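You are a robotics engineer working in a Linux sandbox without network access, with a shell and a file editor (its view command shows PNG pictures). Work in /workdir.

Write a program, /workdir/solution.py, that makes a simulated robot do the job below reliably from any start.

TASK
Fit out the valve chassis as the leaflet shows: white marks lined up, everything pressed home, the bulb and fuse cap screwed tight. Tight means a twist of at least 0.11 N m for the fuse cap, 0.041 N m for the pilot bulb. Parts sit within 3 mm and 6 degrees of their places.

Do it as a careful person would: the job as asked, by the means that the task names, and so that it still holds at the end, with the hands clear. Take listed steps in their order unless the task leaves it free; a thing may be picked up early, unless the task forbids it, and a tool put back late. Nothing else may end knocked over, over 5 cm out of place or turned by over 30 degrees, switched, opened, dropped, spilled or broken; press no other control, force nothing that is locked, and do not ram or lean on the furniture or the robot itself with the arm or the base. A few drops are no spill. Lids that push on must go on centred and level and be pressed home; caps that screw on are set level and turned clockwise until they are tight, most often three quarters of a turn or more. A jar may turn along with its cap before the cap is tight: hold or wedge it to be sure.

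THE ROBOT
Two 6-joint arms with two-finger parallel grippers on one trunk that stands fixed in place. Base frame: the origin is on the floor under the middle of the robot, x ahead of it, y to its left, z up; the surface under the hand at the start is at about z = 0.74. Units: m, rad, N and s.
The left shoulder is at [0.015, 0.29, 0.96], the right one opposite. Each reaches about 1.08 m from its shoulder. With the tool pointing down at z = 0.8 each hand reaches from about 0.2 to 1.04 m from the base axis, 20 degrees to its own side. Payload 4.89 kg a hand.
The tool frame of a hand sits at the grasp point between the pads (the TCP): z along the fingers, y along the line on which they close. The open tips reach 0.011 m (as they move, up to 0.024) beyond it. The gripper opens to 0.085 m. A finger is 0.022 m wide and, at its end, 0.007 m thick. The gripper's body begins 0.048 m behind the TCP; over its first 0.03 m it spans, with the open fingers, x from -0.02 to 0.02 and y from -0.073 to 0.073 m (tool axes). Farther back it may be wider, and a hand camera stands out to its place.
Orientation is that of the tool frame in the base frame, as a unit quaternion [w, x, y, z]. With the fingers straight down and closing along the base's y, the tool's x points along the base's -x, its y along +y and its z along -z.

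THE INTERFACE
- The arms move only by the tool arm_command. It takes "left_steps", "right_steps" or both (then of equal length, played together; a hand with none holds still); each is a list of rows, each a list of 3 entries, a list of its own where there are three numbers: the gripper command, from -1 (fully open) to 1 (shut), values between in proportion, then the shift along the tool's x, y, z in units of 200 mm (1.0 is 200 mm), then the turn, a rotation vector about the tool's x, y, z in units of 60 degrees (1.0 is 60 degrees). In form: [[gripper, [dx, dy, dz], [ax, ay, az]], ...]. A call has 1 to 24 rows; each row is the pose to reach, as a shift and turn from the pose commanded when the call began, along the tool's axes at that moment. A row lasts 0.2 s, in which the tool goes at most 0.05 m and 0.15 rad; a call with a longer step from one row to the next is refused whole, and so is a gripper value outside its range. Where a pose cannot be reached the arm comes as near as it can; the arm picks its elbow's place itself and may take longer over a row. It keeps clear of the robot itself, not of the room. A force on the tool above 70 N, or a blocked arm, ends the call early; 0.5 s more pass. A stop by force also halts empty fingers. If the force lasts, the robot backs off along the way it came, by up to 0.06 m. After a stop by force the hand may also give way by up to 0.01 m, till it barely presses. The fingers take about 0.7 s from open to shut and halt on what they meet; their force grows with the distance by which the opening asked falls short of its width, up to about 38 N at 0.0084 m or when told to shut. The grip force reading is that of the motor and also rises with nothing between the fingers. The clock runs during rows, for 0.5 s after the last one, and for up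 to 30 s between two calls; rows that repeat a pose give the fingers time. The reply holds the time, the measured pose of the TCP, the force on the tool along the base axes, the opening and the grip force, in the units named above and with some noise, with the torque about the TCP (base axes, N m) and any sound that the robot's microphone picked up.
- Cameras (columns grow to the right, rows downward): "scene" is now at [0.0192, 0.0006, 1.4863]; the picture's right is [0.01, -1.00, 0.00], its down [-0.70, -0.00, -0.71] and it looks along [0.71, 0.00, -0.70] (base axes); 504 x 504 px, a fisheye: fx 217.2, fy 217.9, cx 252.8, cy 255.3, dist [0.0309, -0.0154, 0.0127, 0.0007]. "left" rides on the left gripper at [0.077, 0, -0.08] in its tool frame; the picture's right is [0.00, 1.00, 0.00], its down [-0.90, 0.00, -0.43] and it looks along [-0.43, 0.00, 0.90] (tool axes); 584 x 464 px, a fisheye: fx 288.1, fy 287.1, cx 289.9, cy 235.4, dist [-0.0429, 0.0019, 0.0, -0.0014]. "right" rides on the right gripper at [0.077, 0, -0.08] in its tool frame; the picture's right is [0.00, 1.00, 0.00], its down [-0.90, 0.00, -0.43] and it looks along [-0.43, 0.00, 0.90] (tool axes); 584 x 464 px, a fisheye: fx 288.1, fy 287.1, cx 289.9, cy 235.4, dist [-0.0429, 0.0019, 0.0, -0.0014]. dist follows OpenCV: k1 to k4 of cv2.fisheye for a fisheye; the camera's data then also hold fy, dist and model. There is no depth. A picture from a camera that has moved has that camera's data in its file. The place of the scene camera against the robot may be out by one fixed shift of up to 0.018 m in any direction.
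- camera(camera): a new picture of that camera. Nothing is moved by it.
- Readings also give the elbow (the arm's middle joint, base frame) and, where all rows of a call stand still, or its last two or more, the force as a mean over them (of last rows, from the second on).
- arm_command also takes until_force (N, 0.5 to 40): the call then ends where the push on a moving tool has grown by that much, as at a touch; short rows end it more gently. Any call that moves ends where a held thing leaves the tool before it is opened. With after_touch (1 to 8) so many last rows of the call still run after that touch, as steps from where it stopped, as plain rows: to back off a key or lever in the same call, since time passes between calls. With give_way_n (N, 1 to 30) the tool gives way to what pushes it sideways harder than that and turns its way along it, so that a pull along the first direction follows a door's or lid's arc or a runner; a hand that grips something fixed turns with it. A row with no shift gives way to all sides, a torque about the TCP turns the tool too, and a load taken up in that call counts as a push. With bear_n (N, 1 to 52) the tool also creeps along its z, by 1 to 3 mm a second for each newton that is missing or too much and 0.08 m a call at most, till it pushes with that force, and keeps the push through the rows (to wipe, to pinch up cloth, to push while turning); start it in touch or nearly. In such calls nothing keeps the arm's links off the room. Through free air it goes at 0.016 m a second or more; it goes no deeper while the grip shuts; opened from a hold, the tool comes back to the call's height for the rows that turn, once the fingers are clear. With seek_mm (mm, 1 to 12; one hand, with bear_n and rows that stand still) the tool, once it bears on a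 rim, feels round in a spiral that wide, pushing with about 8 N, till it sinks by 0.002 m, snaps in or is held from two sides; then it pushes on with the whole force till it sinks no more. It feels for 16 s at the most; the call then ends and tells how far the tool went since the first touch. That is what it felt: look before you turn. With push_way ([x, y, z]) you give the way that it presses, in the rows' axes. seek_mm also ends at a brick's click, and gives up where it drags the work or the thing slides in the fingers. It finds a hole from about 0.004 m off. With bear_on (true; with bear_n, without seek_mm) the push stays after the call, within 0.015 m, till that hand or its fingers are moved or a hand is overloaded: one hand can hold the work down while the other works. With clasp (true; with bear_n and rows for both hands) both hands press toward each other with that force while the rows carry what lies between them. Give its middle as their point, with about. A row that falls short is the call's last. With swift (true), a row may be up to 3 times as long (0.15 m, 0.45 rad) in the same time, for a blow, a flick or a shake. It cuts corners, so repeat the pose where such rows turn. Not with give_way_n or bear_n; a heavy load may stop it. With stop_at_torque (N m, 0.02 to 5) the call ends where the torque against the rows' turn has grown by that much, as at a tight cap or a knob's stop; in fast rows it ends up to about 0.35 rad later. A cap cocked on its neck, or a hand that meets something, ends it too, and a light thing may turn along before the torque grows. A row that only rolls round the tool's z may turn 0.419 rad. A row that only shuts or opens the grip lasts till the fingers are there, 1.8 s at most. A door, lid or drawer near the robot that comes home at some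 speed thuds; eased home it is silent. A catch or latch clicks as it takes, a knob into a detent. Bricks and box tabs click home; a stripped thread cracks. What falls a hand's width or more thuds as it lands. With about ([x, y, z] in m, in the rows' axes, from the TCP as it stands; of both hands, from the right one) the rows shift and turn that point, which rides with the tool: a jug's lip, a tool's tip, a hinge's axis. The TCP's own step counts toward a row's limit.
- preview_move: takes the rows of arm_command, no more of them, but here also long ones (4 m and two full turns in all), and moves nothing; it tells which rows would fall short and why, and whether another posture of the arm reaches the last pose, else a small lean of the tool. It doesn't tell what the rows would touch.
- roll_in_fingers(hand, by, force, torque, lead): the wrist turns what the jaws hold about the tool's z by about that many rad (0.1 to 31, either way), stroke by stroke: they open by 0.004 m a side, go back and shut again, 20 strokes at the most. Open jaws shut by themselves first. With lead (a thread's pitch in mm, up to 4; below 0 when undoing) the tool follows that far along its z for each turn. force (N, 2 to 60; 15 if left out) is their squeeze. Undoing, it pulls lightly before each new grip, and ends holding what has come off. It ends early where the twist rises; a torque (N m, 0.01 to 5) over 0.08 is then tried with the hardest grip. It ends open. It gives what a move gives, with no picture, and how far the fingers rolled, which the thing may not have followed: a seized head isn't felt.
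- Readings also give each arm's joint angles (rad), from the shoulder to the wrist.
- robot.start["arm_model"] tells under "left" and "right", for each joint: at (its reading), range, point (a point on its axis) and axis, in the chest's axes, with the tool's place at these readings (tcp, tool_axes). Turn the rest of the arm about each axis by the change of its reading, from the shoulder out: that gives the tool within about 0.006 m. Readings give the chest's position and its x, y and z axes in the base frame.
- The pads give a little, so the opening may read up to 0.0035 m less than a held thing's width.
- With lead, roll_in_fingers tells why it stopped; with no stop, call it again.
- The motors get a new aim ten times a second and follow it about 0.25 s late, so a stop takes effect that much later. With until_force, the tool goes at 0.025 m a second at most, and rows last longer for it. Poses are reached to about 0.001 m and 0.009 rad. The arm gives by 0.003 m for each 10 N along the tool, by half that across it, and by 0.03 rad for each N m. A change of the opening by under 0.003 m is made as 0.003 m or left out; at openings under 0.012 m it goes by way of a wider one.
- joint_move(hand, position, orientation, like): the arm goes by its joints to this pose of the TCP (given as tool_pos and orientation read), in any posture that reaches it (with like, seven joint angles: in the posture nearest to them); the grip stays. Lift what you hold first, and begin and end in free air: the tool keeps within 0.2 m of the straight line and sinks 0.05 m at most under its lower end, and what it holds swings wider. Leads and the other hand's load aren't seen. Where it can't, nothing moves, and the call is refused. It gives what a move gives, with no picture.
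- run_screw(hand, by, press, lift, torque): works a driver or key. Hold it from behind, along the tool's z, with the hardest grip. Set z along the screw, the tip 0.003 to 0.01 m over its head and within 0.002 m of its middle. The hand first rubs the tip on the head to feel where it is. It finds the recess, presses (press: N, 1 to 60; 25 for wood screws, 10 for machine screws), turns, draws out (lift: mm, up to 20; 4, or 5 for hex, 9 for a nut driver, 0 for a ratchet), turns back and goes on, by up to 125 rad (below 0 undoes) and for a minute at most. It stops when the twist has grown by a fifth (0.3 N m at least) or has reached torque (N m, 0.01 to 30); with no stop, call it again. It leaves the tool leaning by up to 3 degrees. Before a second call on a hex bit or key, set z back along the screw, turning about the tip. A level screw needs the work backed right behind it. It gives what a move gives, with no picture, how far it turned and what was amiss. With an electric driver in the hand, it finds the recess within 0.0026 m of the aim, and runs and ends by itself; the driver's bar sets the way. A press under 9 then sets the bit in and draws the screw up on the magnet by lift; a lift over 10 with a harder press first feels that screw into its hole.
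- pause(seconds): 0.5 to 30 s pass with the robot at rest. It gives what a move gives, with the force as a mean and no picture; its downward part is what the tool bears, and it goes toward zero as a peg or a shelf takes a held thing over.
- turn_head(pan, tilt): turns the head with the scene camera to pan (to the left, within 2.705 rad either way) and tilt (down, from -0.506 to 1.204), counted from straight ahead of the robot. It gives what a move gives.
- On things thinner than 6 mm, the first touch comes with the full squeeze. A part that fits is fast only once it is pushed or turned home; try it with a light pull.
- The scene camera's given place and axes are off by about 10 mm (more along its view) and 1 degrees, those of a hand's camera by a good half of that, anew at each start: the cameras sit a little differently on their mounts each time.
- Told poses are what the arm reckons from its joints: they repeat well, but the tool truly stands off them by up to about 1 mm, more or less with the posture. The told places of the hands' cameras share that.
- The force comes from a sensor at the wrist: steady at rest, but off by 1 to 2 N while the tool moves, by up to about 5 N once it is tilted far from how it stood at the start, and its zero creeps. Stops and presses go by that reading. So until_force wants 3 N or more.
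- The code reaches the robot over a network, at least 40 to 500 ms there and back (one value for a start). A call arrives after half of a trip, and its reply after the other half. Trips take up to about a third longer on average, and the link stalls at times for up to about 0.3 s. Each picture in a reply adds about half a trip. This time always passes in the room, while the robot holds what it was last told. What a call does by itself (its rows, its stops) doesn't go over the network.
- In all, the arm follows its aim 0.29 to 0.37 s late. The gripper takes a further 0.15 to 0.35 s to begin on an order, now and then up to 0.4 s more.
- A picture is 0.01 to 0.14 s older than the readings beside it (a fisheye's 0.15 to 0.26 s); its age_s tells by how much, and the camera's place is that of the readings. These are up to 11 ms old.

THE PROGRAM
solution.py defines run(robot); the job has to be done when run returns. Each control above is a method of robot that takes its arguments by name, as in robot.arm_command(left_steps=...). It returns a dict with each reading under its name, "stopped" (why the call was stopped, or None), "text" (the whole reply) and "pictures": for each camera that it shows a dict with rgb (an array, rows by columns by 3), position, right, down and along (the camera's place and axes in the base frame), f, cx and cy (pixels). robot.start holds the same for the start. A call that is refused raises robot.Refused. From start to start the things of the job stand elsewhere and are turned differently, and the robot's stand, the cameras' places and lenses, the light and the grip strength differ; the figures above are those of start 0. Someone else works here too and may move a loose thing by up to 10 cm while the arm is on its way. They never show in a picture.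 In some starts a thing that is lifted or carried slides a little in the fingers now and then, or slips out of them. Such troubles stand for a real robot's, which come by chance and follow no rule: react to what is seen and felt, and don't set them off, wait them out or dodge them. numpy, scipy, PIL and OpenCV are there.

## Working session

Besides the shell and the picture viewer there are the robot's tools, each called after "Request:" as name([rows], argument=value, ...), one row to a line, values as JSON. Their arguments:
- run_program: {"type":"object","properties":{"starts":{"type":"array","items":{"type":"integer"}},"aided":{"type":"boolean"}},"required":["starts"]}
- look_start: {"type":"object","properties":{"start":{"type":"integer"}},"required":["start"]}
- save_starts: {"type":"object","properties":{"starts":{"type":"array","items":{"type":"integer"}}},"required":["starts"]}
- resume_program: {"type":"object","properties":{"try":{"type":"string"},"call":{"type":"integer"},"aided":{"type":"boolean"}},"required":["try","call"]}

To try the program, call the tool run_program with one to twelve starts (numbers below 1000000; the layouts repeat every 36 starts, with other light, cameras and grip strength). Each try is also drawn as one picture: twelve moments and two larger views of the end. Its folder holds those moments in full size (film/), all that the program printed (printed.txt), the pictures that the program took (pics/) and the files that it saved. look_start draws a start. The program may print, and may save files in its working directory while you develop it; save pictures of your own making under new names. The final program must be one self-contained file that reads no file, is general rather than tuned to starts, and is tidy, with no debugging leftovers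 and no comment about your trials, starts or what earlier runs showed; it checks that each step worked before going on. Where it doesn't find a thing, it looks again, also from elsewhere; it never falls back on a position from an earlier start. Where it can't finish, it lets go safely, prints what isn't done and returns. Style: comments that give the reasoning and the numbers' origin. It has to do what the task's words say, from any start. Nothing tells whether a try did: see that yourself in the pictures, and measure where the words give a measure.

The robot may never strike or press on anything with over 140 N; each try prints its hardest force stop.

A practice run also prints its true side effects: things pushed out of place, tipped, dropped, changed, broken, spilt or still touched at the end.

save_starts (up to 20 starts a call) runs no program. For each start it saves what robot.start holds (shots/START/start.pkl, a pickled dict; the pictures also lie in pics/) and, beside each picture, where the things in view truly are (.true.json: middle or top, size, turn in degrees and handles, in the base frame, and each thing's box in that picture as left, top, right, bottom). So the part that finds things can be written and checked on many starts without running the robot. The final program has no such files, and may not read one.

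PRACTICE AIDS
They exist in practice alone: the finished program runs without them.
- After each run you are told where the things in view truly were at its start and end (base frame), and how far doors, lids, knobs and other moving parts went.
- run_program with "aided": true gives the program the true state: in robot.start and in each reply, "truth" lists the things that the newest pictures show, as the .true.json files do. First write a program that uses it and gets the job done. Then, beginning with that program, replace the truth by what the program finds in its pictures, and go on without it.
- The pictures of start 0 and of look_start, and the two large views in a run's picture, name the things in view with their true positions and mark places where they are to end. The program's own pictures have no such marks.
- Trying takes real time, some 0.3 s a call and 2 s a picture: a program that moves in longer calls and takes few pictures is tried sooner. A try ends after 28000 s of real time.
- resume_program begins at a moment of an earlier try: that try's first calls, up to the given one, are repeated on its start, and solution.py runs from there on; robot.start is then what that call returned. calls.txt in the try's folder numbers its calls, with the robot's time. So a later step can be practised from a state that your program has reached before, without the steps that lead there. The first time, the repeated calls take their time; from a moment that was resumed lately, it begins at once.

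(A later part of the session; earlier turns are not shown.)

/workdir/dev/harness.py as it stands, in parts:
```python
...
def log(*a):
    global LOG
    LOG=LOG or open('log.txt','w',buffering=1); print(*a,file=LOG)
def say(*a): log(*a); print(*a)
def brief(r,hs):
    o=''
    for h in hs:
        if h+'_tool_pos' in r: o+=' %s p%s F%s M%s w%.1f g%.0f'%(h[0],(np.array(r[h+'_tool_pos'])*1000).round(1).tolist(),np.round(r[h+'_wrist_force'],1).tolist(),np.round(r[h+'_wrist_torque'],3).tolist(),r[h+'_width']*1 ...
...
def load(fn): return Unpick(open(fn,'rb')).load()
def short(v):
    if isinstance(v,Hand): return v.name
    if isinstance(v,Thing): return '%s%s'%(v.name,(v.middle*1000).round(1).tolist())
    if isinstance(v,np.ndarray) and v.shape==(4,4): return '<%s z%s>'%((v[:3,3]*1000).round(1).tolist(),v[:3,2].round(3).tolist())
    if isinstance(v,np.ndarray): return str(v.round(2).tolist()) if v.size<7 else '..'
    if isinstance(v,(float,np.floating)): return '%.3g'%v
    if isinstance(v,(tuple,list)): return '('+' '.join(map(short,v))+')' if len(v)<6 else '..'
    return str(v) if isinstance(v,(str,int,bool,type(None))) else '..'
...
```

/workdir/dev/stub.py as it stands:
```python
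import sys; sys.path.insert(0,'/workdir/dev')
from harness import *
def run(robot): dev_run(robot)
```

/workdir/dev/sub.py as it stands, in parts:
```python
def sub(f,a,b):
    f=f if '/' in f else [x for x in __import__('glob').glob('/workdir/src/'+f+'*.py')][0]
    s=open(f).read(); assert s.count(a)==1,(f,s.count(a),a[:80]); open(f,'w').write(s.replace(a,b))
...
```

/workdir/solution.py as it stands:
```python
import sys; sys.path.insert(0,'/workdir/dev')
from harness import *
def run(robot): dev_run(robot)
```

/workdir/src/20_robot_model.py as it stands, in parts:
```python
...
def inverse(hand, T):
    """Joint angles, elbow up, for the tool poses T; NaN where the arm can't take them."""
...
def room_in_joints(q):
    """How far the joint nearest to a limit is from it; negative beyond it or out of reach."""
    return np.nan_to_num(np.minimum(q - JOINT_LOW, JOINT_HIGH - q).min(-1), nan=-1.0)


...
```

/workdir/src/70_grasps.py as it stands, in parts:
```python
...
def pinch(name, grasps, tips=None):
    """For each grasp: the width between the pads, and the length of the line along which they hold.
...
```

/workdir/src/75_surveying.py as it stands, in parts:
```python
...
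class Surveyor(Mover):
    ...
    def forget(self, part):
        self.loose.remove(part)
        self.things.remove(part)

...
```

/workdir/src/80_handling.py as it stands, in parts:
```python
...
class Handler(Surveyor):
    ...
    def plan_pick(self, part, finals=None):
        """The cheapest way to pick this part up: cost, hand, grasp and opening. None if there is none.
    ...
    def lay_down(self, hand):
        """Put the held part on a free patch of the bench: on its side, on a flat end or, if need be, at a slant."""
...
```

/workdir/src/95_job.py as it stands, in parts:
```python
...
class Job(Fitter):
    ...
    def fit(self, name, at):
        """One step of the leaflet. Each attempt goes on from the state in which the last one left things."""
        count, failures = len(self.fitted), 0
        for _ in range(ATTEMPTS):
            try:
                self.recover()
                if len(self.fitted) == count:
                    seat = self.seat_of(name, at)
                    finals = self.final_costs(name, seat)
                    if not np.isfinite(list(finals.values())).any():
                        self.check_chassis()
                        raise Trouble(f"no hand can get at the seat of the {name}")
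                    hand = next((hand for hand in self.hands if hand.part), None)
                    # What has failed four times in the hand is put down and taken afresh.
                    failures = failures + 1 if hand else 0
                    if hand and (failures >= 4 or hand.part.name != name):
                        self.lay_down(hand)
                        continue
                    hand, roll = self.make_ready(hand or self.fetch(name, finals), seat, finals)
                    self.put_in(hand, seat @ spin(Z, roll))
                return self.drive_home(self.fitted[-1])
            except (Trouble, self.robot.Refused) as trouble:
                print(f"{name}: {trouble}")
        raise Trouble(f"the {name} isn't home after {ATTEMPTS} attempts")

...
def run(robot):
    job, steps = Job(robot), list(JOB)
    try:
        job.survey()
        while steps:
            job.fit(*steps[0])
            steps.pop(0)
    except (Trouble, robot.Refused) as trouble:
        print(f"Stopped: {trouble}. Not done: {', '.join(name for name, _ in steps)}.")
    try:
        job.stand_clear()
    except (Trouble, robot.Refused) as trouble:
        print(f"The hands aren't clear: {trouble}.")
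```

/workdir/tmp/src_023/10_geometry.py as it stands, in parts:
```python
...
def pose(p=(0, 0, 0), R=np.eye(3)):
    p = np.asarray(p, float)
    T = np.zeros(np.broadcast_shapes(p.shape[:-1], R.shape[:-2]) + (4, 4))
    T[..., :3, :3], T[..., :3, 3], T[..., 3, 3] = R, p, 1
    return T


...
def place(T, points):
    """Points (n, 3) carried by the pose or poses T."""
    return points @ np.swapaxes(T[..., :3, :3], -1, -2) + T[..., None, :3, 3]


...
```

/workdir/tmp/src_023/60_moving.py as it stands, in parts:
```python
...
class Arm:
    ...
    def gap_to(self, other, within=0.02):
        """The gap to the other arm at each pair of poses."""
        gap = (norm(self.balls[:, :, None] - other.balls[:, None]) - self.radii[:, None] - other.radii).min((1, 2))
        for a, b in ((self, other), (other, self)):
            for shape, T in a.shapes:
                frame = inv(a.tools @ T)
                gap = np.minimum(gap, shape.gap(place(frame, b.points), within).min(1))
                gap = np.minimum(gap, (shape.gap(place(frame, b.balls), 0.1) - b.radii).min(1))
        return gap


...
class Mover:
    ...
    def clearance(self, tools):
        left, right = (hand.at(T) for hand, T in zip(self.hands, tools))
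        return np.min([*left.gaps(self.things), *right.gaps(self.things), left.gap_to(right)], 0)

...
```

```bash
cd /workdir; cat src/50_finding*
```

```text
class Ground:
    """A map of the bench in 2 mm cells: the height of what a part can rest on."""
    CORNER, CELL, SIZE = np.array([0.25, -0.85]), 2 * MM, (480, 850)

    def __init__(self, things):
        self.height = np.full(self.SIZE, BENCH_TOP, np.float32)
        self.known = np.zeros(self.SIZE, np.uint8)
        solids = [(thing.T @ solid.T, solid) for thing in things for solid in thing.shape.solids
                  if thing.name in ("bench", "rack", "board", "chassis")]
        for T, solid in sorted(solids, key=lambda s: s[0][2, 3] + s[1].half[2]):
            # A little smaller than it is, so that a part beside it isn't taken to rest on it.
            rim = level(np.arange(12) * 30 * DEG) + Z if solid.radii else CORNERS[[1, 5, 7, 3]]
            rim = place(T, rim * np.maximum(solid.half - [2 * MM, 2 * MM, 0], 0))
            outline = np.rint((rim[:, :2] - self.CORNER) / self.CELL).astype(np.int32)[:, ::-1]
            cv2.fillConvexPoly(self.height, outline, float(rim[0, 2]))
            cv2.fillConvexPoly(self.known, outline, 1)

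    def under(self, points):
        cell = np.rint((points[..., :2] - self.CORNER) / self.CELL).astype(int)
        return self.height[cell[..., 0].clip(0, self.SIZE[0] - 1), cell[..., 1].clip(0, self.SIZE[1] - 1)]

    def chart(self, sights, colours, lift, every, near=None):
        """Mean evidence for any of some materials at a height over each few cells, and the places of those cells."""
        rows, columns = np.mgrid[:self.SIZE[0]:every, :self.SIZE[1]:every]
        points = np.dstack([np.dstack([rows, columns]) * self.CELL + self.CORNER, self.height[rows, columns] + lift])
        wanted = self.known[rows, columns] > 0
        if near is not None:
            wanted &= norm(points[..., :2] - near[0][:2]) < near[1]
        total, count = np.zeros((2, wanted.sum()))
        for sight in sights:
            p = place(inv(sight.view.camera), points[wanted]).astype(np.float32)
            shows, odds = sight.evidence(p, np.array([[COLOUR[name]] for name in colours.split()]))
            weight = shows * np.minimum(0.3 / norm(p), 1) ** 2
            total, count = total + weight * odds.max(0), count + weight
        chart = np.full(rows.shape, -1.0)
        chart[wanted] = (total - 0.2) / (count + 0.2)
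        return chart, points


class Clue(NamedTuple):
    """How to start looking for a thing: a patch of these colours, this far along it and of this radius (mm)."""
    colours: str
    along: float
    radius: float


# In the order of search: large and plainly coloured things first, so that their pixels are
# accounted for before smaller things of like colour are looked for.
CLUES = {
    "capacitor": Clue("blue", 55, 16), "coil": Clue("copper", 49, 16), "rectifier": Clue("red", 22, 16),
    "small valve": Clue("yellow", 22, 14), "can": Clue("silver", 40, 19), "output valve": Clue("black", 22, 16),
    "tuning knob": Clue("ivory brass", 9, 16), "hood": Clue("lacquer maroon", 17, 10),
    "small knob": Clue("brown brass", 9, 12), "bulb": Clue("opal", 17, 6), "fuse cap": Clue("black", 10, 10),
    "fuse": Clue("steel", 22, 3),
}
FURNITURE = {"chassis": Clue("deck", 40, 90), "rack": Clue("wood", 20, 90), "board": Clue("wood", 16, 90),
             "leaflet": Clue("paper", 0, 60)}


def peaks(chart, points, width, count):
    smooth = ndimage.gaussian_filter(chart, width / 2)
    top = (smooth == ndimage.maximum_filter(smooth, int(2 * width) + 3)) & (smooth > -0.6)
    return points[top][np.argsort(-smooth[top])[:count]]


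def find_bench(views):
    """The bench top: the smallest rectangle round the large blue patches."""
    sights = [Sight(v, [ENDLESS_BENCH]) for v in views]
    for sight in sights:
        sight.material[sight.material == COLOUR["bench"]] = COLOUR["room"]
    chart, points = Ground([ENDLESS_BENCH]).chart(sights, "bench", 0.0, 3)
    patches, _ = ndimage.label(ndimage.binary_opening(ndimage.gaussian_filter(chart, 1) > -0.5, iterations=2))
    if not patches.any():
        return None
    sizes = np.bincount(patches[patches > 0])
    bench = points[sizes[patches] > 0.1 * sizes.max()]
    centre, size, angle = cv2.minAreaRect(bench[:, :2].astype(np.float32))
    x, y = np.array(size) / 2 / MM
    return Thing("bench", Shape(box("bench", (-x, x), (-y, y), (-30, 0))),
                 pose([*centre, BENCH_TOP], turn(Z * angle * DEG)))


ENDLESS_BENCH = Thing("bench", Shape(box("bench", (-500, 2000), (-2000, 2000), (-300, 0))), pose(Z * BENCH_TOP))


def upright(x):
    """Pose on the bench from x, y and heading."""
    return pose(np.insert(x[..., :2], 2, BENCH_TOP, -1), turn(x[..., 2:3] * Z))


def find_furniture(sights, ground, name):
    """The best upright pose of a large thing, or None."""
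    shape, clue = SHAPES[name], FURNITURE[name]

    # The leaflet is read from the robot's side; the square boards repeat each quarter turn.
    headings = np.arange(*{"leaflet": (-45, 46), "chassis": (0, 360)}.get(name, (0, 90)), 15) * DEG
    chart, points = ground.chart(sights, clue.colours, clue.along * MM, 5)
    starts = []
    for spot in peaks(chart, points, clue.radius / 10, 4):
        wide = 0.21 if name == "leaflet" else 0.03
        xs = np.stack(grid(*(c + np.arange(-wide, wide + MM, 0.03) for c in spot[:2]), headings), 1)
        values = merit(sights, shape, upright(xs), 400)
        starts += [xs[i] for i in np.argsort(-values)[:2]]
        starts.append(starts[-2] + [0, 0, np.pi * (name == "chassis")])
    found = [climb(lambda x: merit(sights, shape, upright(x), 500), x, [0.02, 0.02, 0.12], 5) for x in starts]
    if not found:
        return None
    x = found[np.argmax(merit(sights, shape, upright(np.array(found)), 2000))]
    # The sockets repeat each 62 mm along the chassis, so a pose that is one socket off fits rather well too.
    steps = (0, -0.062, 0.062) if name == "chassis" else (0,)
    found = upright(np.array([climb(lambda x: merit(sights, shape, upright(x), 2000), x + step * level(x[2]),
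                                    [0.006, 0.006, 0.04], 6) for step in steps]))
    T = found[np.argmax(merit(sights, shape, found, 3000))]
    return Thing(name, shape, T) if likeness(sights, shape, T)[0] > 0.2 else None


UPRIGHT = np.cos(13 * DEG)  # nothing comes to rest at a smaller lean than this


def swung(name, T, x):
    """The part at T, shifted by x[:3] and turned about its clue by a heading, a pitch and a roll."""
    pivot = pose(Z * CLUES[name].along * MM)
    T = T @ pivot
    across = unit(np.cross(Z, T[..., :3, 2] + 1e-9 * X))
    R = turn(x[..., 3:4] * Z) @ turn(x[..., 4:5] * across) @ T[..., :3, :3] @ turn(x[..., 5:6] * Z)
    return pose(T[..., :3, 3] + x[..., :3], R) @ inv(pivot)


def headroom(name, ground, T):
    """How far the part could be let down before it meets the ground."""
    points = place(T, SHAPES[name].hull)
    return (points[..., 2] - ground.under(points)).min(-1)


def rested(name, ground, T):
    return pose(np.multiply.outer(-headroom(name, ground, T), Z)) @ T


def lies_plainly(name, ground, T):
    """Whether the part stands on an end, or lies flat on the ground, rather than leaning on something."""
    return abs(T[2, 2]) > UPRIGHT or abs(T[2, 2]) < 0.12 and abs(headroom(name, ground, T)) < 3 * MM


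def slopes(name, T):
    """Whether a plainly lying part may have a slope: a plug has, for its base and its body differ in width."""
    return KINDS[name].pins > 0 and abs(T[2, 2]) < 0.9


def settled(name, ground, T):
    """A part that lies plainly, made exactly level or upright and let down: the pictures tell that less well."""
    if not slopes(name, T):
        slope = np.arcsin(np.clip(T[2, 2], -1, 1))
        T = swung(name, T, np.eye(6)[4] * (slope - np.round(T[2, 2]) * np.pi / 2))
    # What stands lower than the ground may stand in a hole.
    return rested(name, ground, T) if 0 < headroom(name, ground, T) < 4 * MM or abs(T[2, 2]) < 0.9 else T


def fitness(sights, ground, name, T, samples, plainly):
    """The merit of each pose, less what speaks against a part's coming to rest so."""
    shape = SHAPES[name]
    worth = merit(sights, shape, T, samples)
    if plainly:
        # Things come to lie with their weight low: each 0.4 mm of height costs a hundredth of the merit.
        doubt = (T[:, 2, 3] + 0.45 * length_of(name) * T[:, 2, 2]) / 0.04 * (np.abs(T[:, 2, 2]) < 0.99).all()
    else:
        points = place(T, shape.skin[0][:100])
        doubt = 4 * np.mean(points[..., 2] < ground.under(points) - MM, 1)
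    return worth - np.abs(worth).max() * doubt


def adjusted(sights, ground, name, T, scale, samples, plainly):
    """The pose near T whose colours fit the sights best; if plainly, one that lies low on the ground."""
    T = settled(name, ground, T) if plainly else T
    tilted, reach = abs(T[2, 2]) < 0.99, (CLUES[name].radius / 4 + 1) * MM
    spread = scale * np.array([reach, reach, reach * (not plainly), 0.2, 0.15, 0.15 * (name == "coil")])
    spread[3:5] *= [tilted or name == "coil", slopes(name, T) or not plainly]

    def poses(x):
        return rested(name, ground, swung(name, T, x)) if plainly and tilted else swung(name, T, x)

    return poses(climb(lambda x: fitness(sights, ground, name, poses(x), samples, plainly), np.zeros(6), spread,
                       5 if plainly else 7, 36))


class Find(NamedTuple):
    """A part's pose, with what speaks for it."""
    T: np.ndarray
    like: float  # see likeness
    pixels: float
    around: float  # see halo
    support: float  # the share of its outline that lies on edges
    chance: float  # how likely a part is to come to rest so

    @property
    def worth(self):
        return self.like - 0.7 * max(self.around + 0.5, 0)

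    def rank(self, name):
        radius = CLUES[name].radius
        if self.worth < 0.5 or self.pixels < 8 * radius:
            return 0.0
        return ((self.like - 0.4 * self.around) * min(self.pixels, 400 * radius) ** 0.25
                * (0.3 + self.support) * self.chance
                * (0.7 if name == "fuse cap" and self.T[2, 2] < -0.9 else 1.0))


def weighed(sights, name, T, support=0.0, chance=1.0):
    return Find(T, *likeness(sights, SHAPES[name], T), halo(sights, SHAPES[name], T), support, chance)


def sharpened(sights, ground, name, T):
    """The pose near T that fits the part's edges; T itself where they are unclear."""
    plainly, pivot = lies_plainly(name, ground, T), pose(Z * length_of(name) / 2)
    T = settled(name, ground, T) if plainly else T

    def changed(x):
        return pose(x[:3] + (T @ pivot)[:3, 3], turn(x[3:]) @ T[:3, :3]) @ inv(pivot)

    tilt = 0.1 if not plainly else 0.02 if slopes(name, T) else 1e-3
    near = [t for t in sights[0].things if t.name not in ("bench", "hand", "link") and t.gap(T[:3, 3], 0.15) < 0.15]
    fit = fit_edges([s.view for s in sights], SHAPES[name], lambda x, view: (view.camera, changed(x)),
                    [1.5 * MM, 1.5 * MM, (0.2 if plainly else 1.5) * MM, tilt, tilt, 0.05], 1, (4, 2.5, 1.5), 2 * MM, near)
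    support = fit.support.mean()
    T = changed(fit.x) if support > 0.4 else T
    # What leans needs a prop above its lowest point, though that may be a part that isn't found yet.
    points = place(T, SHAPES[name].hull)
    propped = any(t.gap(points[points[:, 2] > points[:, 2].min() + 0.01], 0.01).min(initial=1) < 3 * MM for t in near)
    return weighed(sights, name, T, support, 1.0 if plainly else 0.85 if propped else 0.65)


def slid_to_edges(sights, ground, name, find):
    """A shadow passes for a plug's black base, so a lying plug's edges are also tried farther along its axis."""
    if not slopes(name, find.T) or find.support > 0.6:
        return find
    shifts = np.array([-15, -10, -5, 5, 10, 15]) * MM
    return best_of(name, [find] + [sharpened(sights, ground, name, find.T @ pose(Z * s)) for s in shifts]) or find


def best_at(sights, ground, name, spot):
    """The likeliest pose of a part whose clue is at the spot, or None."""
    shape, clue, finds = SHAPES[name], CLUES[name], []

    def attitudes(pitches, lifts=(0,)):
        pitch, heading, lift, along = grid(pitches, np.arange(0, 360, 22.5), lifts, [1, 0.6, 1.4])
        return (pose(spot + np.outer(lift, Z)) @ spin(Z, heading * DEG) @ spin(Y, pitch * DEG)
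                @ pose(-np.outer(along * clue.along * MM, Z)))

    plain = rested(name, ground, attitudes([90, 0, 180]))
    if KINDS[name].pins and ground.under(spot) > BENCH_TOP + 0.01:
        # It may also stand with its pins in one of the rack's holes.
        plain = np.vstack([plain, pose(-Z * KINDS[name].pins * MM) @ rested(name, ground, attitudes([0]))])
    for tries, plainly in ((plain, True), (attitudes([30, 50, 70, 110, 130], (0, 0.01)), False)):
        values, along = fitness(sights, ground, name, tries, 150, plainly), tries[:, :3, 2]
        for _ in range(3):
            best = values.argmax()
            values[along @ along[best] > 0.6] = -np.inf
            T = adjusted(sights, ground, name, tries[best], 1, 200, plainly)
            if likeness(sights, shape, T)[0] < 0.3:
                break
            finds.append(sharpened(sights, ground, name, adjusted(sights, ground, name, T, 0.4, 600, plainly)))
        if plainly and best_of(name, finds):
            finds.append(slid_to_edges(sights, ground, name, best_of(name, finds)))
    return best_of(name, [find for find in finds if has_room(name, find.T, sights[0].things)])


def best_of(name, finds):
    return max((find for find in finds if find and find.rank(name) > 0), key=lambda find: find.rank(name), default=None)


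def fuse_in_well(sights, ground):
    """The fuse is thin and dull, so it is first looked for in its board's well, at each quarter turn of the board."""
    finds = []
    for board in (thing for thing in sights[0].things if thing.name == "board"):
        for T in board.T @ spin(Z, np.arange(4) * 90 * DEG) @ pose(FUSE_WELL):
            near = nearest(sights, T[:3, 3])
            if near:
                finds.append(sharpened(near, ground, "fuse", adjusted(near, ground, "fuse", T, 0.7, 600, True)))
    return best_of("fuse", finds)


def nearest(sights, spot):
    return sorted((s for s in sights if s.faces(spot)), key=lambda s: norm(s.eye - spot))[:4]


def has_room(name, T, things):
    """Two things can't be in one place. Pins and the board are left out, as holes and wells aren't in the shapes."""
    skin = SHAPES[name].skin[0][:200]
    points = place(T, skin[skin[:, 2] > KINDS[name].pins * MM])
    return not any(np.mean(t.gap(points, 0.0) < -3 * MM) > 0.05 for t in things if t.name != "board")


def find_parts(sights, ground, name, count, near=None):
    """Up to count parts of this kind. Each is entered in the sights, so that nothing is found twice."""
    size = CLUES[name].radius * MM
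    every, found, best = 1 if size < 8 * MM else 2, [], {}
    while len(found) < count:
        find = fuse_in_well(sights, ground) if name == "fuse" else None
        if find is None:
            chart, points = ground.chart(sights, CLUES[name].colours, size, every, near)
            for spot in peaks(chart, points, size / (every * ground.CELL), 2 * (count - len(found)) + 4):
                if tuple(spot) not in best and nearest(sights, spot):
                    best[tuple(spot)] = best_at(nearest(sights, spot), ground, name, spot)
            find = best_of(name, best.values())
        if find is None:
            break
        found.append(Thing(name, SHAPES[name], find.T))
        for sight in sights:
            sight.add(found[-1], 1.5 * MM)
        # A part just found changes what is left to explain around it.
        best = {spot: find for spot, find in best.items() if found[-1].gap(np.array(spot), 1.0) > length_of(name)}
    return found


def moved(T, x):
    """A standing thing's pose, shifted by x[:3] and turned about its own upright by x[3]."""
    return pose(x[..., :3]) @ T @ spin(Z, x[..., 3])


def fitted_upright(views, thing, things, spread=(0.003, 0.003, 1e-5, 0.03), slide=3):
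    """A standing thing's pose by its edges, and the share of them that the views bear out."""
    fit = fit_edges(views, thing.shape, lambda x, view: (view.camera, moved(thing.T, x)), spread, slide,
                    others=[t for t in things if t is not thing and t.name != "bench"])
    return moved(thing.T, fit.x), fit.support.mean()


def calibrate(views, chassis):
    """The true mount of one hand's camera, and the chassis as that arm reckons it, from rolled views.

    A camera may sit 15 mm off its told place, which is some 20 pixels here: so the first slide is long."""
    mount, T = inv(views[0].tool) @ views[0].camera, chassis.T
    for slide, reaches in ((28, (8, 6)), (8, (5, 3)), (2, (3, 2, 1.5))):
        fit = fit_edges(views, chassis.shape, lambda x, view: (view.tool @ mount @ nudge(x[4:]), moved(T, x)),
                        [0.006, 0.006, 0.0001, 0.03] + [0.006] * 3 + [0.01] * 3, slide, reaches)
        mount, T = mount @ nudge(fit.x[4:]), moved(T, fit.x)
    return mount, T, fit.support
```

```bash
cd /workdir; export OMP_NUM_THREADS=1 OPENBLAS_NUM_THREADS=1; cat > tmp/dbg.py <<'E'
import sys; sys.path.insert(0,'/workdir/dev')
from harness import *
c=load('tmp/st/0011.pkl')
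def play(paths,hold=0,**o):
    for h,p in paths.items(): h.aim=h.tool=p[-1]
    return True
c.play=play
for h in c.hands: print(h.name, short(h.aim), inverse(h.name,h.aim), inverse(h.name,h.rest), room_in_joints(inverse(h.name,h.rest)))
print(c.clearance([h.rest[None] for h in c.hands]), c.clearance([h.aim[None] for h in c.hands]))
for h in c.hands: h.aim=h.tool=h.rest
ob=[t for t in c.loose if t.name=='bulb'][0]
cost,h,g,w=c.plan_pick(ob); h.part,h.grip,h.opening=ob,inv(g),pinch(ob.name,g)[0]; h.aim=h.tool=pose(Z*.07)@ob.T@g; c.forget(ob)
print(c.clearance([h.aim[None] for h in c.hands]))
c.lay_down(h); print(short(ob))
E
python3 tmp/dbg.py
```

```text
left <[742.9, 51.4, 910.9] z[0.145, 0.087, -0.986]> [ 0.363  0.716  1.225  2.047  1.704 -1.731] [-0.507 -0.161  2.036  1.875  1.571 -0.507] 0.6141079995334717
right <[734.8, -90.4, 898.6] z[0.17, 0.19, -0.967]> [0.227 0.612 1.483 2.307 1.423 2.334] [-0.507 -0.161  2.036  1.875  1.571 -0.507] 0.6141079995334717
[0.01] [0.01]
[0.01]Traceback (most recent call last):
  File "/workdir/tmp/dbg.py", line 14, in <module>
    c.lay_down(h); print(short(ob))
    ~~~~~~~~~~^^^
  File "/workdir/src/80_handling.py", line 230, in lay_down
    self.travel({hand: pose(Z * LIFT) @ tools[best]})
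    ~~~~~~~~~~~^^^^^^^^^^^^^^^^^^^^^^^^^^^^^^^^^^^^^^
  File "/workdir/src/60_moving.py", line 236, in travel
    raise Trouble("no clear way for the arms")
core.Trouble: no clear way for the arms
```

```bash
cd /workdir; export OMP_NUM_THREADS=1 OPENBLAS_NUM_THREADS=1; cat dev/sub.py; python3 - <<'E'
import sys; sys.path.insert(0,'dev')
from sub import *
sub('60',"(shape.gap(place(frame, b.balls), 0.1) - b.radii).min(1))","(shape.gap(place(frame, b.balls), within + b.radii.max()) - b.radii).min(1))")
E
python3 tmp/dbg.py; python3 dev/plan.py tmp/st/0001.pkl tmp/st/0010.pkl tmp/st/0013.pkl tmp/st/0014.pkl; cat tmp/planA.txt | tail -1
```

```text
def sub(f,a,b):
    f=f if '/' in f else [x for x in __import__('glob').glob('/workdir/src/'+f+'*.py')][0]
    s=open(f).read(); assert s.count(a)==1,(f,s.count(a),a[:80]); open(f,'w').write(s.replace(a,b))
def span(f,a,b,new):
    """replace from a up to (not including) b"""
    f=f if '/' in f else [x for x in __import__('glob').glob('/workdir/src/'+f+'*.py')][0]
    s=open(f).read(); i=s.index(a); j=s.index(b,i+1) if b else len(s); open(f,'w').write(s[:i]+new+s[j:])
left <[742.9, 51.4, 910.9] z[0.145, 0.087, -0.986]> [ 0.363  0.716  1.225  2.047  1.704 -1.731] [-0.507 -0.161  2.036  1.875  1.571 -0.507] 0.6141079995334717
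right <[734.8, -90.4, 898.6] z[0.17, 0.19, -0.967]> [0.227 0.612 1.483 2.307 1.423 2.334] [-0.507 -0.161  2.036  1.875  1.571 -0.507] 0.6141079995334717
[0.02] [0.02]
[0.02]
bulb[650.8, -468.7, 742.0]
0001.pkl L1.6 L1.1 L1.2 R2.9 L1.6 L1.6 L1.8 
  SHIFT coil[987.7, 67.7, 756.3] l 1.8 tool[-0.1, 0.37, -0.92] -> coil[816.2, 357.6, 756.1] z0.00
  L1.1 
  SHIFT coil[968.9, 251.7, 756.1] l 0.5 tool[0.11, 0.07, -0.99] -> coil[906.0, 368.2, 756.1] z0.00
  L1.1 R1.2 R2.2 R2.6 R5.2 (1.8/0 1.8/0) R0.6 R1.6 R0.2 (1.7/0 1.7/0) L0.1 R0.8 R0.2 27s
0010.pkl L1.3 L4.7 L1.3 
  SHIFT small valve[839.6, 257.7, 753.6] l 0.9 tool[0.25, 0.07, -0.97] -> small valve[856.5, 474.1, 754.5] z0.00
  L2.0 L1.6 L1.7 L1.7 L1.2 L1.3 R1.1 R1.2 R1.4 R2.3 (1.8/0 1.8/0) R0.6 R1.6 R1.3 (1.7/0 1.7/0) R0.2 R2.5 R0.2 35s
0013.pkl R1.4 L1.5 L1.1 L1.1 R1.5 L1.6 TROUBLE no clear way for the arms 
  SHIFT coil[609.4, 217.5, 763.9] r 0.1 tool[0.87, -0.0, -0.5] -> coil[300.0, 0.0, 942.0] z1.00
  L1.7 L0.2 L2.2 R1.2 R1.3 R2.8 R2.6 (1.7/0 1.8/0) R1.4 R1.7 R0.2 (1.7/0 1.7/0) R0.2 R0.2 R0.2 38s
0014.pkl L1.4 L1.4 L1.1 L1.2 L1.8 L1.6 L1.6 L1.2 L1.6 L1.7 R1.1 R1.1 
  SHIFT bulb[882.5, -299.1, 746.5] r 1.4 tool[-0.25, -0.07, -0.97] -> bulb[881.7, -532.2, 746.0] z0.00
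  R2.5 (1.8/0 1.8/0) R0.9 R1.9 R2.0 (1.7/3 1.6/7) R0.2 R4.3 R0.2 21s
  L6.2 L1.6 L1.6 L1.7 R0.2 L1.1 R1.2 R1.5 L1.6 R2.7 (1.8/0 1.8/0) R0.5 L1.6 R0.1 (1.7/0 1.7/0) R0.1 R0.1 R0.1 33s
```

```bash
cd /workdir; export OMP_NUM_THREADS=1 OPENBLAS_NUM_THREADS=1; python3 - <<'E'
import sys; sys.path.insert(0,'dev')
from sub import *
sub('95',"""            except (Trouble, self.robot.Refused) as trouble:
                print(f"{name}: {trouble}")""","""            except Exception as trouble:  # a refused call or a fit without a solution is a trouble like any other
                print(f"{name}: {trouble}")""")
sub('95',"""    except (Trouble, robot.Refused) as trouble:
        print(f"Stopped""","""    except Exception as trouble:  # whatever it is, the hands still have to let go
        print(f"Stopped""")
sub('95',"""    except (Trouble, robot.Refused) as trouble:
        print(f"The hands""","""    except Exception as trouble:
        print(f"The hands""")
sub('/workdir/dev/harness.py',"def say(*a): log(*a); print(*a)","""def say(*a):
    log('!!',*a); print(*a)
    e=sys.exc_info()[1]
    if e is not None and not isinstance(e,Trouble): log(traceback.format_exc()); print('UNEXPECTED',type(e))""")
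E
cat dev/vlog.py dev/vent.py; cp dev/stub.py solution.py; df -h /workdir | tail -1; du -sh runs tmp
```

```text
"""vlog.py RUNS: one line per part: hands, supports, feet of pecks, snap, excess"""
import sys,re
for run in sys.argv[1:]:
    o=[]
    for l in open('runs/%s/log.txt'%run):
        w=l.split()
        if l.startswith('## FIT'): o.append('\n%s N%s '%(' '.join(w[2:-6])[:9],w[-1]))
        elif l.startswith('# foot'): o.append(w[2]+' ')
        elif l.startswith('# grip_in'): o.append('g%s '%re.search(r'([\d.]+)\) cpu',l)[1][1:4])
        elif l.startswith('# mark_in') and 'None' in l: o.append('nomark ')
        elif l.startswith('# fitted_upright') and o: o.append('c%s '%re.search(r'([\d.]+)\) cpu',l)[1][1:4])
        elif l.startswith('# hand_over') and 'TROUBLE' not in l: o.append('>'+w[4][0].upper()+' ')
        elif l.startswith('# pick_up') and 'TROUBLE' not in l: o.append(w[-3][0].upper()+' ')
        elif l.startswith('# press_top') and 'TROUBLE' not in l: o.append('x%.1f '%float(w[-3]))
        elif l.startswith('# hole'): o.append('h%.1f '%float(w[-3]))
        elif 'fingers rolled' in l: o.append('rT'['torque asked' in l])
        elif 'heard' in l: o.append('['+re.search(r"heard: ([^']*)",l)[1][:14]+'] ')
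        elif re.match(r'[a-z ]+: ',l): o.append('!'+l.split(': ',1)[1][:26].strip()+'! ')
    print(run,''.join(o))
"""vent.py RUNS: for each entry: local correction (b-a) and where it really went in (c-b)"""
import sys,re,numpy as np
rows=[]
for run in sys.argv[1:]:
    last=None
    for l in open('runs/%s/log.txt'%run):
        if l.startswith('## FIT'): name=' '.join(l.split()[2:-6])
        m=re.match(r'\d+ t[\d.]+ .* ([lr]) p(\[[^\]]*\])',l)
        if m: last=np.array(eval(m[2])); hand=m[1]
        m=re.match(r'(\d+) camera',l)
        if m: cam=m[1]
        m=re.match(r'# fitted_upright chassis(\[[^\]]*\]) -> \(<(\[[^\]]*\]).*> ([\d.]+)',l)
        if m: corr=(np.array(eval(m[2]))-eval(m[1]))[:2]; sup=float(m[3])
        if l.startswith('# bring_over') and 'TROUBLE' not in l: over=last
        if l.startswith('# enter') and 'TROUBLE' not in l: rows.append((run,name,hand,cam,sup,corr,(last-over)[:2]))
for grp in (('rectifier','capacitor','output valve'),('small valve','coil'),('can',),('bulb','fuse','hood','fuse cap'),('small knob','tuning knob')):
    r=[x for x in rows if x[1] in grp]; corr=np.array([x[5] for x in r]); res=np.array([x[6] for x in r])
    print(grp[0],len(r),'rms corr %.2f  rms after local %.2f  rms without local %.2f'%tuple(np.sqrt((a**2).sum(1).mean()) for a in (corr,res,res+corr)))
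for x in rows:
    if x[1] in ('bulb','fuse','hood','fuse cap','small knob','tuning knob') and np.hypot(*x[6])>0.7: print(x[0],x[1],x[2],x[3],x[4],x[5].round(1),x[6].round(1),(x[5]+x[6]).round(1))
/dev/vda        252G  6.2G   75G   8% /
4.7G	runs
42M	tmp
```

Request:
run_program(starts=[1,2,5,6,7,10], aided=true)

```text
start 1: the program ran to its end; ended at 2582 s after 1267 calls; force stops 0; side effects: none; picture: runs/024_start1/film.png
truly, at the start (base frame, m): valve chassis middle [0.831, -0.121, 0.787], turned -90.0 degrees; long fuse middle [0.757, -0.368, 0.76], turned -90.0 degrees; rectifier valve middle [0.916, 0.363, 0.758], turned 86.0 degrees; smoothing capacitor middle [0.779, 0.342, 0.756], turned 142.0 degrees; output valve middle [0.65, 0.199, 0.755], turned -85.0 degrees; output valve middle [0.982, -0.117, 0.755], turned 122.0 degrees; small valve middle [0.658, 0.275, 0.754], turned 2.0 degrees; small valve middle [0.656, -0.1, 0.754], turned -73.0 degrees; small valve middle [0.948, 0.144, 0.754], turned -96.0 degrees; coil module middle [0.969, 0.25, 0.756], turned -109.0 degrees; coil module middle [0.988, 0.067, 0.756], turned -112.0 degrees; screening can middle [0.863, -0.514, 0.775], turned -125.0 degrees; screening can middle [0.771, -0.551, 0.759], turned -177.0 degrees; screening can middle [0.988, -0.477, 0.759], turned 33.0 degrees; pilot bulb middle [0.787, -0.321, 0.746], turned 169.0 degrees; fuse cap middle [0.917, -0.578, 0.75], turned -117.0 degrees
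truly, at the end (base frame, m): valve chassis middle [0.831, -0.121, 0.787], turned -90.0 degrees; rectifier valve middle [0.899, -0.059, 0.833], turned -88.0 degrees; smoothing capacitor middle [0.897, -0.121, 0.823], turned -90.0 degrees; output valve middle [0.898, -0.183, 0.828], turned -90.0 degrees; output valve middle [0.898, -0.245, 0.828], turned -90.0 degrees; coil module middle [0.832, -0.183, 0.82], turned -89.0 degrees; coil module middle [0.831, -0.059, 0.819], turned -90.0 degrees; screening can middle [0.83, 0.003, 0.821], turned 60.0 degrees; screening can middle [0.832, -0.245, 0.821], turned -118.0 degrees; screening can middle [0.831, -0.121, 0.821], turned 14.0 degrees; fuse cap middle [0.764, 0.006, 0.804], turned 48.0 degrees; bulb hood middle [0.765, -0.054, 0.802], turned -119.0 degrees; small knob middle [0.765, -0.122, 0.793], turned -60.0 degrees; small knob middle [0.766, -0.184, 0.793], turned 50.0 degrees; tuning knob middle [0.766, -0.246, 0.793], turned 151.0 degrees; fittings holder middle [0.823, -0.43, 0.748], turned -90.0 degrees
coil: the coil can't be taken as it lies
coil: a coil had to be shifted first
coil: a coil had to be shifted first

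start 2: the program ran to its end; ended at 1680 s after 919 calls; force stops 0; side effects: none; picture: runs/024_start2/film.png
truly, at the start (base frame, m): valve chassis middle [0.783, -0.02, 0.787], turned -90.0 degrees; long fuse middle [0.707, -0.268, 0.76], turned -90.0 degrees; rectifier valve middle [0.958, 0.03, 0.758], turned -68.0 degrees; smoothing capacitor middle [0.627, 0.135, 0.756], turned -163.0 degrees; output valve middle [0.649, 0.426, 0.755], turned 112.0 degrees; output valve middle [0.819, 0.464, 0.755], turned 14.0 degrees; small valve middle [0.949, 0.141, 0.754], turned 31.0 degrees; small valve middle [0.61, -0.046, 0.754], turned -150.0 degrees; small valve middle [0.625, 0.047, 0.754], turned 63.0 degrees; coil module middle [0.976, 0.37, 0.756], turned 46.0 degrees; coil module middle [0.612, 0.271, 0.756], turned -83.0 degrees; screening can middle [0.641, -0.331, 0.766], turned 129.0 degrees; screening can middle [0.678, -0.478, 0.759], turned -57.0 degrees; screening can middle [0.782, -0.232, 0.774], turned 82.0 degrees; pilot bulb middle [0.655, -0.195, 0.746], turned 170.0 degrees; fuse cap middle [0.693, -0.398, 0.766], turned 143.0 degrees
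truly, at the end (base frame, m): valve chassis middle [0.783, -0.02, 0.787], turned -90.0 degrees; rectifier valve middle [0.849, 0.042, 0.832], turned -90.0 degrees; smoothing capacitor middle [0.849, -0.02, 0.823], turned -89.0 degrees; output valve middle [0.849, -0.082, 0.828], turned -91.0 degrees; output valve middle [0.849, -0.144, 0.828], turned -90.0 degrees; coil module middle [0.783, -0.082, 0.819], turned -90.0 degrees; coil module middle [0.783, 0.042, 0.819], turned -91.0 degrees; screening can middle [0.783, -0.02, 0.821], turned 3.0 degrees; screening can middle [0.783, 0.104, 0.821], turned 30.0 degrees; screening can middle [0.783, -0.144, 0.821], turned 15.0 degrees; pilot bulb middle [0.773, 0.47, 0.746], turned 150.0 degrees; fuse cap middle [0.693, -0.398, 0.766], turned 143.0 degrees; small knob middle [0.919, -0.305, 0.749], turned 24.0 degrees; small knob middle [0.886, -0.466, 0.749], turned -37.0 degrees; tuning knob middle [0.904, -0.358, 0.749], turned 165.0 degrees; fittings holder middle [0.773, -0.33, 0.748], turned -90.0 degrees
bulb: no grasp of the bulb will do to put it in
bulb: no grasp of the bulb will do to put it in
bulb: no grasp of the bulb will do to put it in
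bulb: no grasp of the bulb will do to put it in
bulb: the jaws shut to 0 mm on the bulb of 12 mm
bulb: no grasp of the bulb will do to put it in
bulb: no grasp of the bulb will do to put it in
bulb: no grasp of the bulb will do to put it in
bulb: no grasp of the bulb will do to put it in
bulb: no grasp of the bulb will do to put it in
STOPPED 12 the bulb isn't home after 12 attempts

start 5: the program ran to its end; ended at 1368 s after 666 calls; force stops 0; side effects: none; picture: runs/024_start5/film.png
truly, at the start (base frame, m): valve chassis middle [0.733, 0.03, 0.787], turned -90.0 degrees; long fuse middle [0.649, -0.226, 0.76], turned -87.0 degrees; rectifier valve middle [0.889, 0.461, 0.758], turned 53.0 degrees; smoothing capacitor middle [0.884, 0.061, 0.756], turned 99.0 degrees; output valve middle [0.569, 0.296, 0.755], turned 15.0 degrees; output valve middle [0.896, 0.238, 0.755], turned 11.0 degrees; small valve middle [0.719, 0.222, 0.754], turned -93.0 degrees; small valve middle [0.77, 0.495, 0.754], turned 68.0 degrees; small valve middle [0.667, 0.222, 0.771], turned -84.0 degrees; coil module middle [0.562, 0.108, 0.756], turned -59.0 degrees; coil module middle [0.859, 0.365, 0.756], turned 52.0 degrees; screening can middle [0.599, -0.099, 0.759], turned 113.0 degrees; screening can middle [0.568, -0.22, 0.759], turned 81.0 degrees; screening can middle [0.575, -0.288, 0.758], turned 136.0 degrees; pilot bulb middle [0.584, -0.435, 0.746], turned -147.0 degrees; fuse cap middle [0.854, -0.369, 0.75], turned 61.0 degrees
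truly, at the end (base frame, m): valve chassis middle [0.733, 0.03, 0.787], turned -90.0 degrees; long fuse middle [0.649, -0.226, 0.76], turned -87.0 degrees; rectifier valve middle [0.798, 0.092, 0.833], turned -92.0 degrees; smoothing capacitor middle [0.799, 0.03, 0.823], turned -86.0 degrees; output valve middle [0.799, -0.032, 0.829], turned -89.0 degrees; output valve middle [0.799, -0.094, 0.828], turned -91.0 degrees; small valve middle [0.719, 0.222, 0.754], turned -93.0 degrees; small valve middle [0.732, 0.154, 0.819], turned -90.0 degrees; small valve middle [0.733, 0.03, 0.819], turned -89.0 degrees; coil module middle [0.562, 0.108, 0.756], turned -59.0 degrees; coil module middle [0.859, 0.365, 0.756], turned 52.0 degrees; screening can middle [0.599, -0.099, 0.759], turned 113.0 degrees; screening can middle [0.568, -0.22, 0.759], turned 81.0 degrees; screening can middle [0.575, -0.288, 0.758], turned 136.0 degrees; pilot bulb middle [0.584, -0.435, 0.746], turned -147.0 degrees; fuse cap middle [0.854, -0.369, 0.75], turned 61.0 degrees
rectifier: the rectifier can't be made out in the left hand
rectifier: the rectifier can't be made out in the left hand
rectifier: the rectifier can't be made out in the left hand
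output valve: the output valve didn't find its way in
small valve: no small valve was known to lie where a hand can take it
small valve: no small valve was known to lie where a hand can take it
small valve: the small valve can't be taken as it lies
small valve: no small valve was known to lie where a hand can take it
small valve: the small valve can't be taken as it lies
small valve: no small valve was known to lie where a hand can take it
small valve: the fingers met something 10 mm short of the small valve
small valve: no small valve was known to lie where a hand can take it
small valve: the small valve can't be taken as it lies
small valve: no small valve was known to lie where a hand can take it
small valve: the fingers met something 17 mm short of the small valve
small valve: no small valve was known to lie where a hand can take it
STOPPED 6 the small valve isn't home after 12 attempts

start 6: the program ran to its end; ended at 1809 s after 922 calls; force stops 0; side effects: none; picture: runs/024_start6/film.png
truly, at the start (base frame, m): valve chassis middle [0.748, -0.007, 0.787], turned -105.0 degrees; long fuse middle [0.706, -0.272, 0.76], turned -90.0 degrees; rectifier valve middle [0.767, 0.432, 0.758], turned -144.0 degrees; smoothing capacitor middle [0.956, 0.384, 0.756], turned -58.0 degrees; output valve middle [0.622, 0.263, 0.755], turned -161.0 degrees; output valve middle [1.008, 0.108, 0.755], turned -75.0 degrees; small valve middle [0.612, 0.363, 0.754], turned -64.0 degrees; small valve middle [0.873, 0.456, 0.754], turned 90.0 degrees; small valve middle [0.653, 0.304, 0.754], turned 9.0 degrees; coil module middle [0.681, 0.477, 0.756], turned 84.0 degrees; coil module middle [1.046, 0.217, 0.756], turned -49.0 degrees; screening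 can middle [0.874, -0.336, 0.772], turned -45.0 degrees; screening can middle [0.638, -0.238, 0.759], turned 85.0 degrees; screening can middle [0.774, -0.492, 0.759], turned -167.0 degrees; pilot bulb middle [0.763, -0.224, 0.746], turned 0.0 degrees; fuse cap middle [0.917, -0.291, 0.75], turned -29.0 degrees
truly, at the end (base frame, m): valve chassis middle [0.748, -0.007, 0.787], turned -105.0 degrees; long fuse middle [0.707, -0.271, 0.76], turned -91.0 degrees; rectifier valve middle [0.828, 0.036, 0.832], turned -105.0 degrees; smoothing capacitor middle [0.812, -0.024, 0.823], turned -104.0 degrees; output valve middle [0.796, -0.084, 0.828], turned -105.0 degrees; output valve middle [0.78, -0.144, 0.828], turned -104.0 degrees; small valve middle [0.716, -0.127, 0.819], turned -105.0 degrees; coil module middle [0.764, 0.053, 0.819], turned -106.0 degrees; coil module middle [0.732, -0.067, 0.819], turned -105.0 degrees; screening can middle [0.748, -0.007, 0.821], turned 162.0 degrees; screening can middle [0.78, 0.113, 0.821], turned 45.0 degrees; screening can middle [0.716, -0.127, 0.821], turned 134.0 degrees; pilot bulb middle [0.763, -0.224, 0.746], turned 0.0 degrees; fuse cap middle [0.917, -0.291, 0.75], turned -29.0 degrees; bulb hood middle [0.736, -0.475, 0.75], turned -4.0 degrees; small knob middle [0.792, -0.315, 0.765], turned 175.0 degrees
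small valve: the small valve didn't find its way in
bulb: the fingers met something 8 mm short of the bulb
bulb: the fingers met something 8 mm short of the bulb
bulb: the fingers met something 8 mm short of the bulb
bulb: the fingers met something 8 mm short of the bulb
bulb: the fingers met something 8 mm short of the bulb
bulb: the fingers met something 8 mm short of the bulb
bulb: the fingers met something 8 mm short of the bulb
bulb: the fingers met something 8 mm short of the bulb
bulb: the fingers met something 8 mm short of the bulb
bulb: the fingers met something 8 mm short of the bulb
bulb: the fingers met something 8 mm short of the bulb
bulb: the fingers met something 8 mm short of the bulb
STOPPED 12 the bulb isn't home after 12 attempts

start 7: the program ran to its end; ended at 2531 s after 1202 calls; force stops 0; side effects: none; picture: runs/024_start7/film.png
truly, at the start (base frame, m): valve chassis middle [0.733, -0.12, 0.787], turned -90.0 degrees; long fuse middle [0.693, -0.343, 0.76], turned -96.0 degrees; rectifier valve middle [0.889, -0.027, 0.758], turned 149.0 degrees; smoothing capacitor middle [0.94, 0.259, 0.756], turned -97.0 degrees; output valve middle [0.859, 0.157, 0.755], turned -49.0 degrees; output valve middle [0.579, 0.197, 0.755], turned -128.0 degrees; small valve middle [0.711, 0.374, 0.754], turned 130.0 degrees; small valve middle [0.647, 0.322, 0.754], turned 86.0 degrees; small valve middle [0.574, -0.083, 0.754], turned 167.0 degrees; coil module middle [0.918, 0.332, 0.756], turned 25.0 degrees; coil module middle [0.582, 0.109, 0.756], turned -139.0 degrees; screening can middle [0.752, -0.466, 0.775], turned 29.0 degrees; screening can middle [0.881, -0.396, 0.758], turned 149.0 degrees; screening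 can middle [0.924, -0.492, 0.759], turned 180.0 degrees; pilot bulb middle [0.56, -0.34, 0.746], turned -93.0 degrees; fuse cap middle [0.586, -0.468, 0.75], turned 96.0 degrees
truly, at the end (base frame, m): valve chassis middle [0.733, -0.12, 0.787], turned -90.0 degrees; rectifier valve middle [0.799, -0.058, 0.833], turned -90.0 degrees; smoothing capacitor middle [0.799, -0.12, 0.823], turned -91.0 degrees; output valve middle [0.799, -0.244, 0.829], turned -90.0 degrees; output valve middle [0.799, -0.182, 0.828], turned -90.0 degrees; coil module middle [0.733, -0.182, 0.819], turned -90.0 degrees; coil module middle [0.733, -0.058, 0.819], turned -90.0 degrees; screening can middle [0.733, 0.004, 0.821], turned 58.0 degrees; screening can middle [0.733, -0.244, 0.821], turned 22.0 degrees; screening can middle [0.733, -0.12, 0.821], turned 78.0 degrees; fuse cap middle [0.667, 0.008, 0.804], turned 27.0 degrees; bulb hood middle [0.667, -0.052, 0.802], turned 114.0 degrees; small knob middle [0.667, -0.12, 0.793], turned 75.0 degrees; small knob middle [0.667, -0.182, 0.793], turned 156.0 degrees; tuning knob middle [0.667, -0.244, 0.793], turned -8.0 degrees; fittings holder middle [0.753, -0.411, 0.748], turned -96.0 degrees
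small valve: the small valve didn't find its way in
coil: the coil left the left hand

start 10: the program ran to its end; ended at 2477 s after 1245 calls; force stops 0; side effects: none; picture: runs/024_start10/film.png
truly, at the start (base frame, m): valve chassis middle [0.733, -0.02, 0.787], turned -90.0 degrees; long fuse middle [0.657, -0.268, 0.76], turned -90.0 degrees; rectifier valve middle [0.84, 0.465, 0.758], turned -130.0 degrees; smoothing capacitor middle [0.836, 0.359, 0.756], turned -3.0 degrees; output valve middle [0.575, 0.303, 0.755], turned 116.0 degrees; output valve middle [0.824, 0.186, 0.755], turned 133.0 degrees; small valve middle [0.727, 0.484, 0.754], turned 130.0 degrees; small valve middle [0.84, 0.257, 0.754], turned 157.0 degrees; small valve middle [0.573, 0.088, 0.754], turned 72.0 degrees; coil module middle [0.955, 0.315, 0.756], turned -89.0 degrees; coil module middle [0.599, 0.185, 0.756], turned -102.0 degrees; screening can middle [0.678, -0.5, 0.759], turned 138.0 degrees; screening can middle [0.757, -0.36, 0.775], turned 106.0 degrees; screening can middle [0.752, -0.473, 0.759], turned -81.0 degrees; pilot bulb middle [0.554, -0.19, 0.746], turned 51.0 degrees; fuse cap middle [0.798, -0.213, 0.75], turned -96.0 degrees
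truly, at the end (base frame, m): valve chassis middle [0.733, -0.02, 0.787], turned -90.0 degrees; rectifier valve middle [0.799, 0.042, 0.832], turned -90.0 degrees; smoothing capacitor middle [0.799, -0.02, 0.823], turned -90.0 degrees; output valve middle [0.799, -0.082, 0.828], turned -90.0 degrees; output valve middle [0.799, -0.144, 0.828], turned -91.0 degrees; coil module middle [0.733, -0.082, 0.819], turned -90.0 degrees; coil module middle [0.733, 0.042, 0.819], turned -90.0 degrees; screening can middle [0.733, -0.02, 0.821], turned -90.0 degrees; screening can middle [0.733, 0.104, 0.821], turned 31.0 degrees; screening can middle [0.733, -0.144, 0.821], turned -164.0 degrees; fuse cap middle [0.667, 0.108, 0.804], turned -120.0 degrees; bulb hood middle [0.667, 0.048, 0.802], turned 135.0 degrees; small knob middle [0.667, -0.02, 0.793], turned -35.0 degrees; small knob middle [0.667, -0.082, 0.793], turned 126.0 degrees; tuning knob middle [0.667, -0.144, 0.793], turned -130.0 degrees; fittings holder middle [0.723, -0.33, 0.748], turned -90.0 degrees
output valve: the output valve can't be taken as it lies
output valve: a small valve had to be shifted first
fuse: the right hand met something on its way to the fuse
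small knob: from close by, the small knob lies otherwise than it seemed to
```

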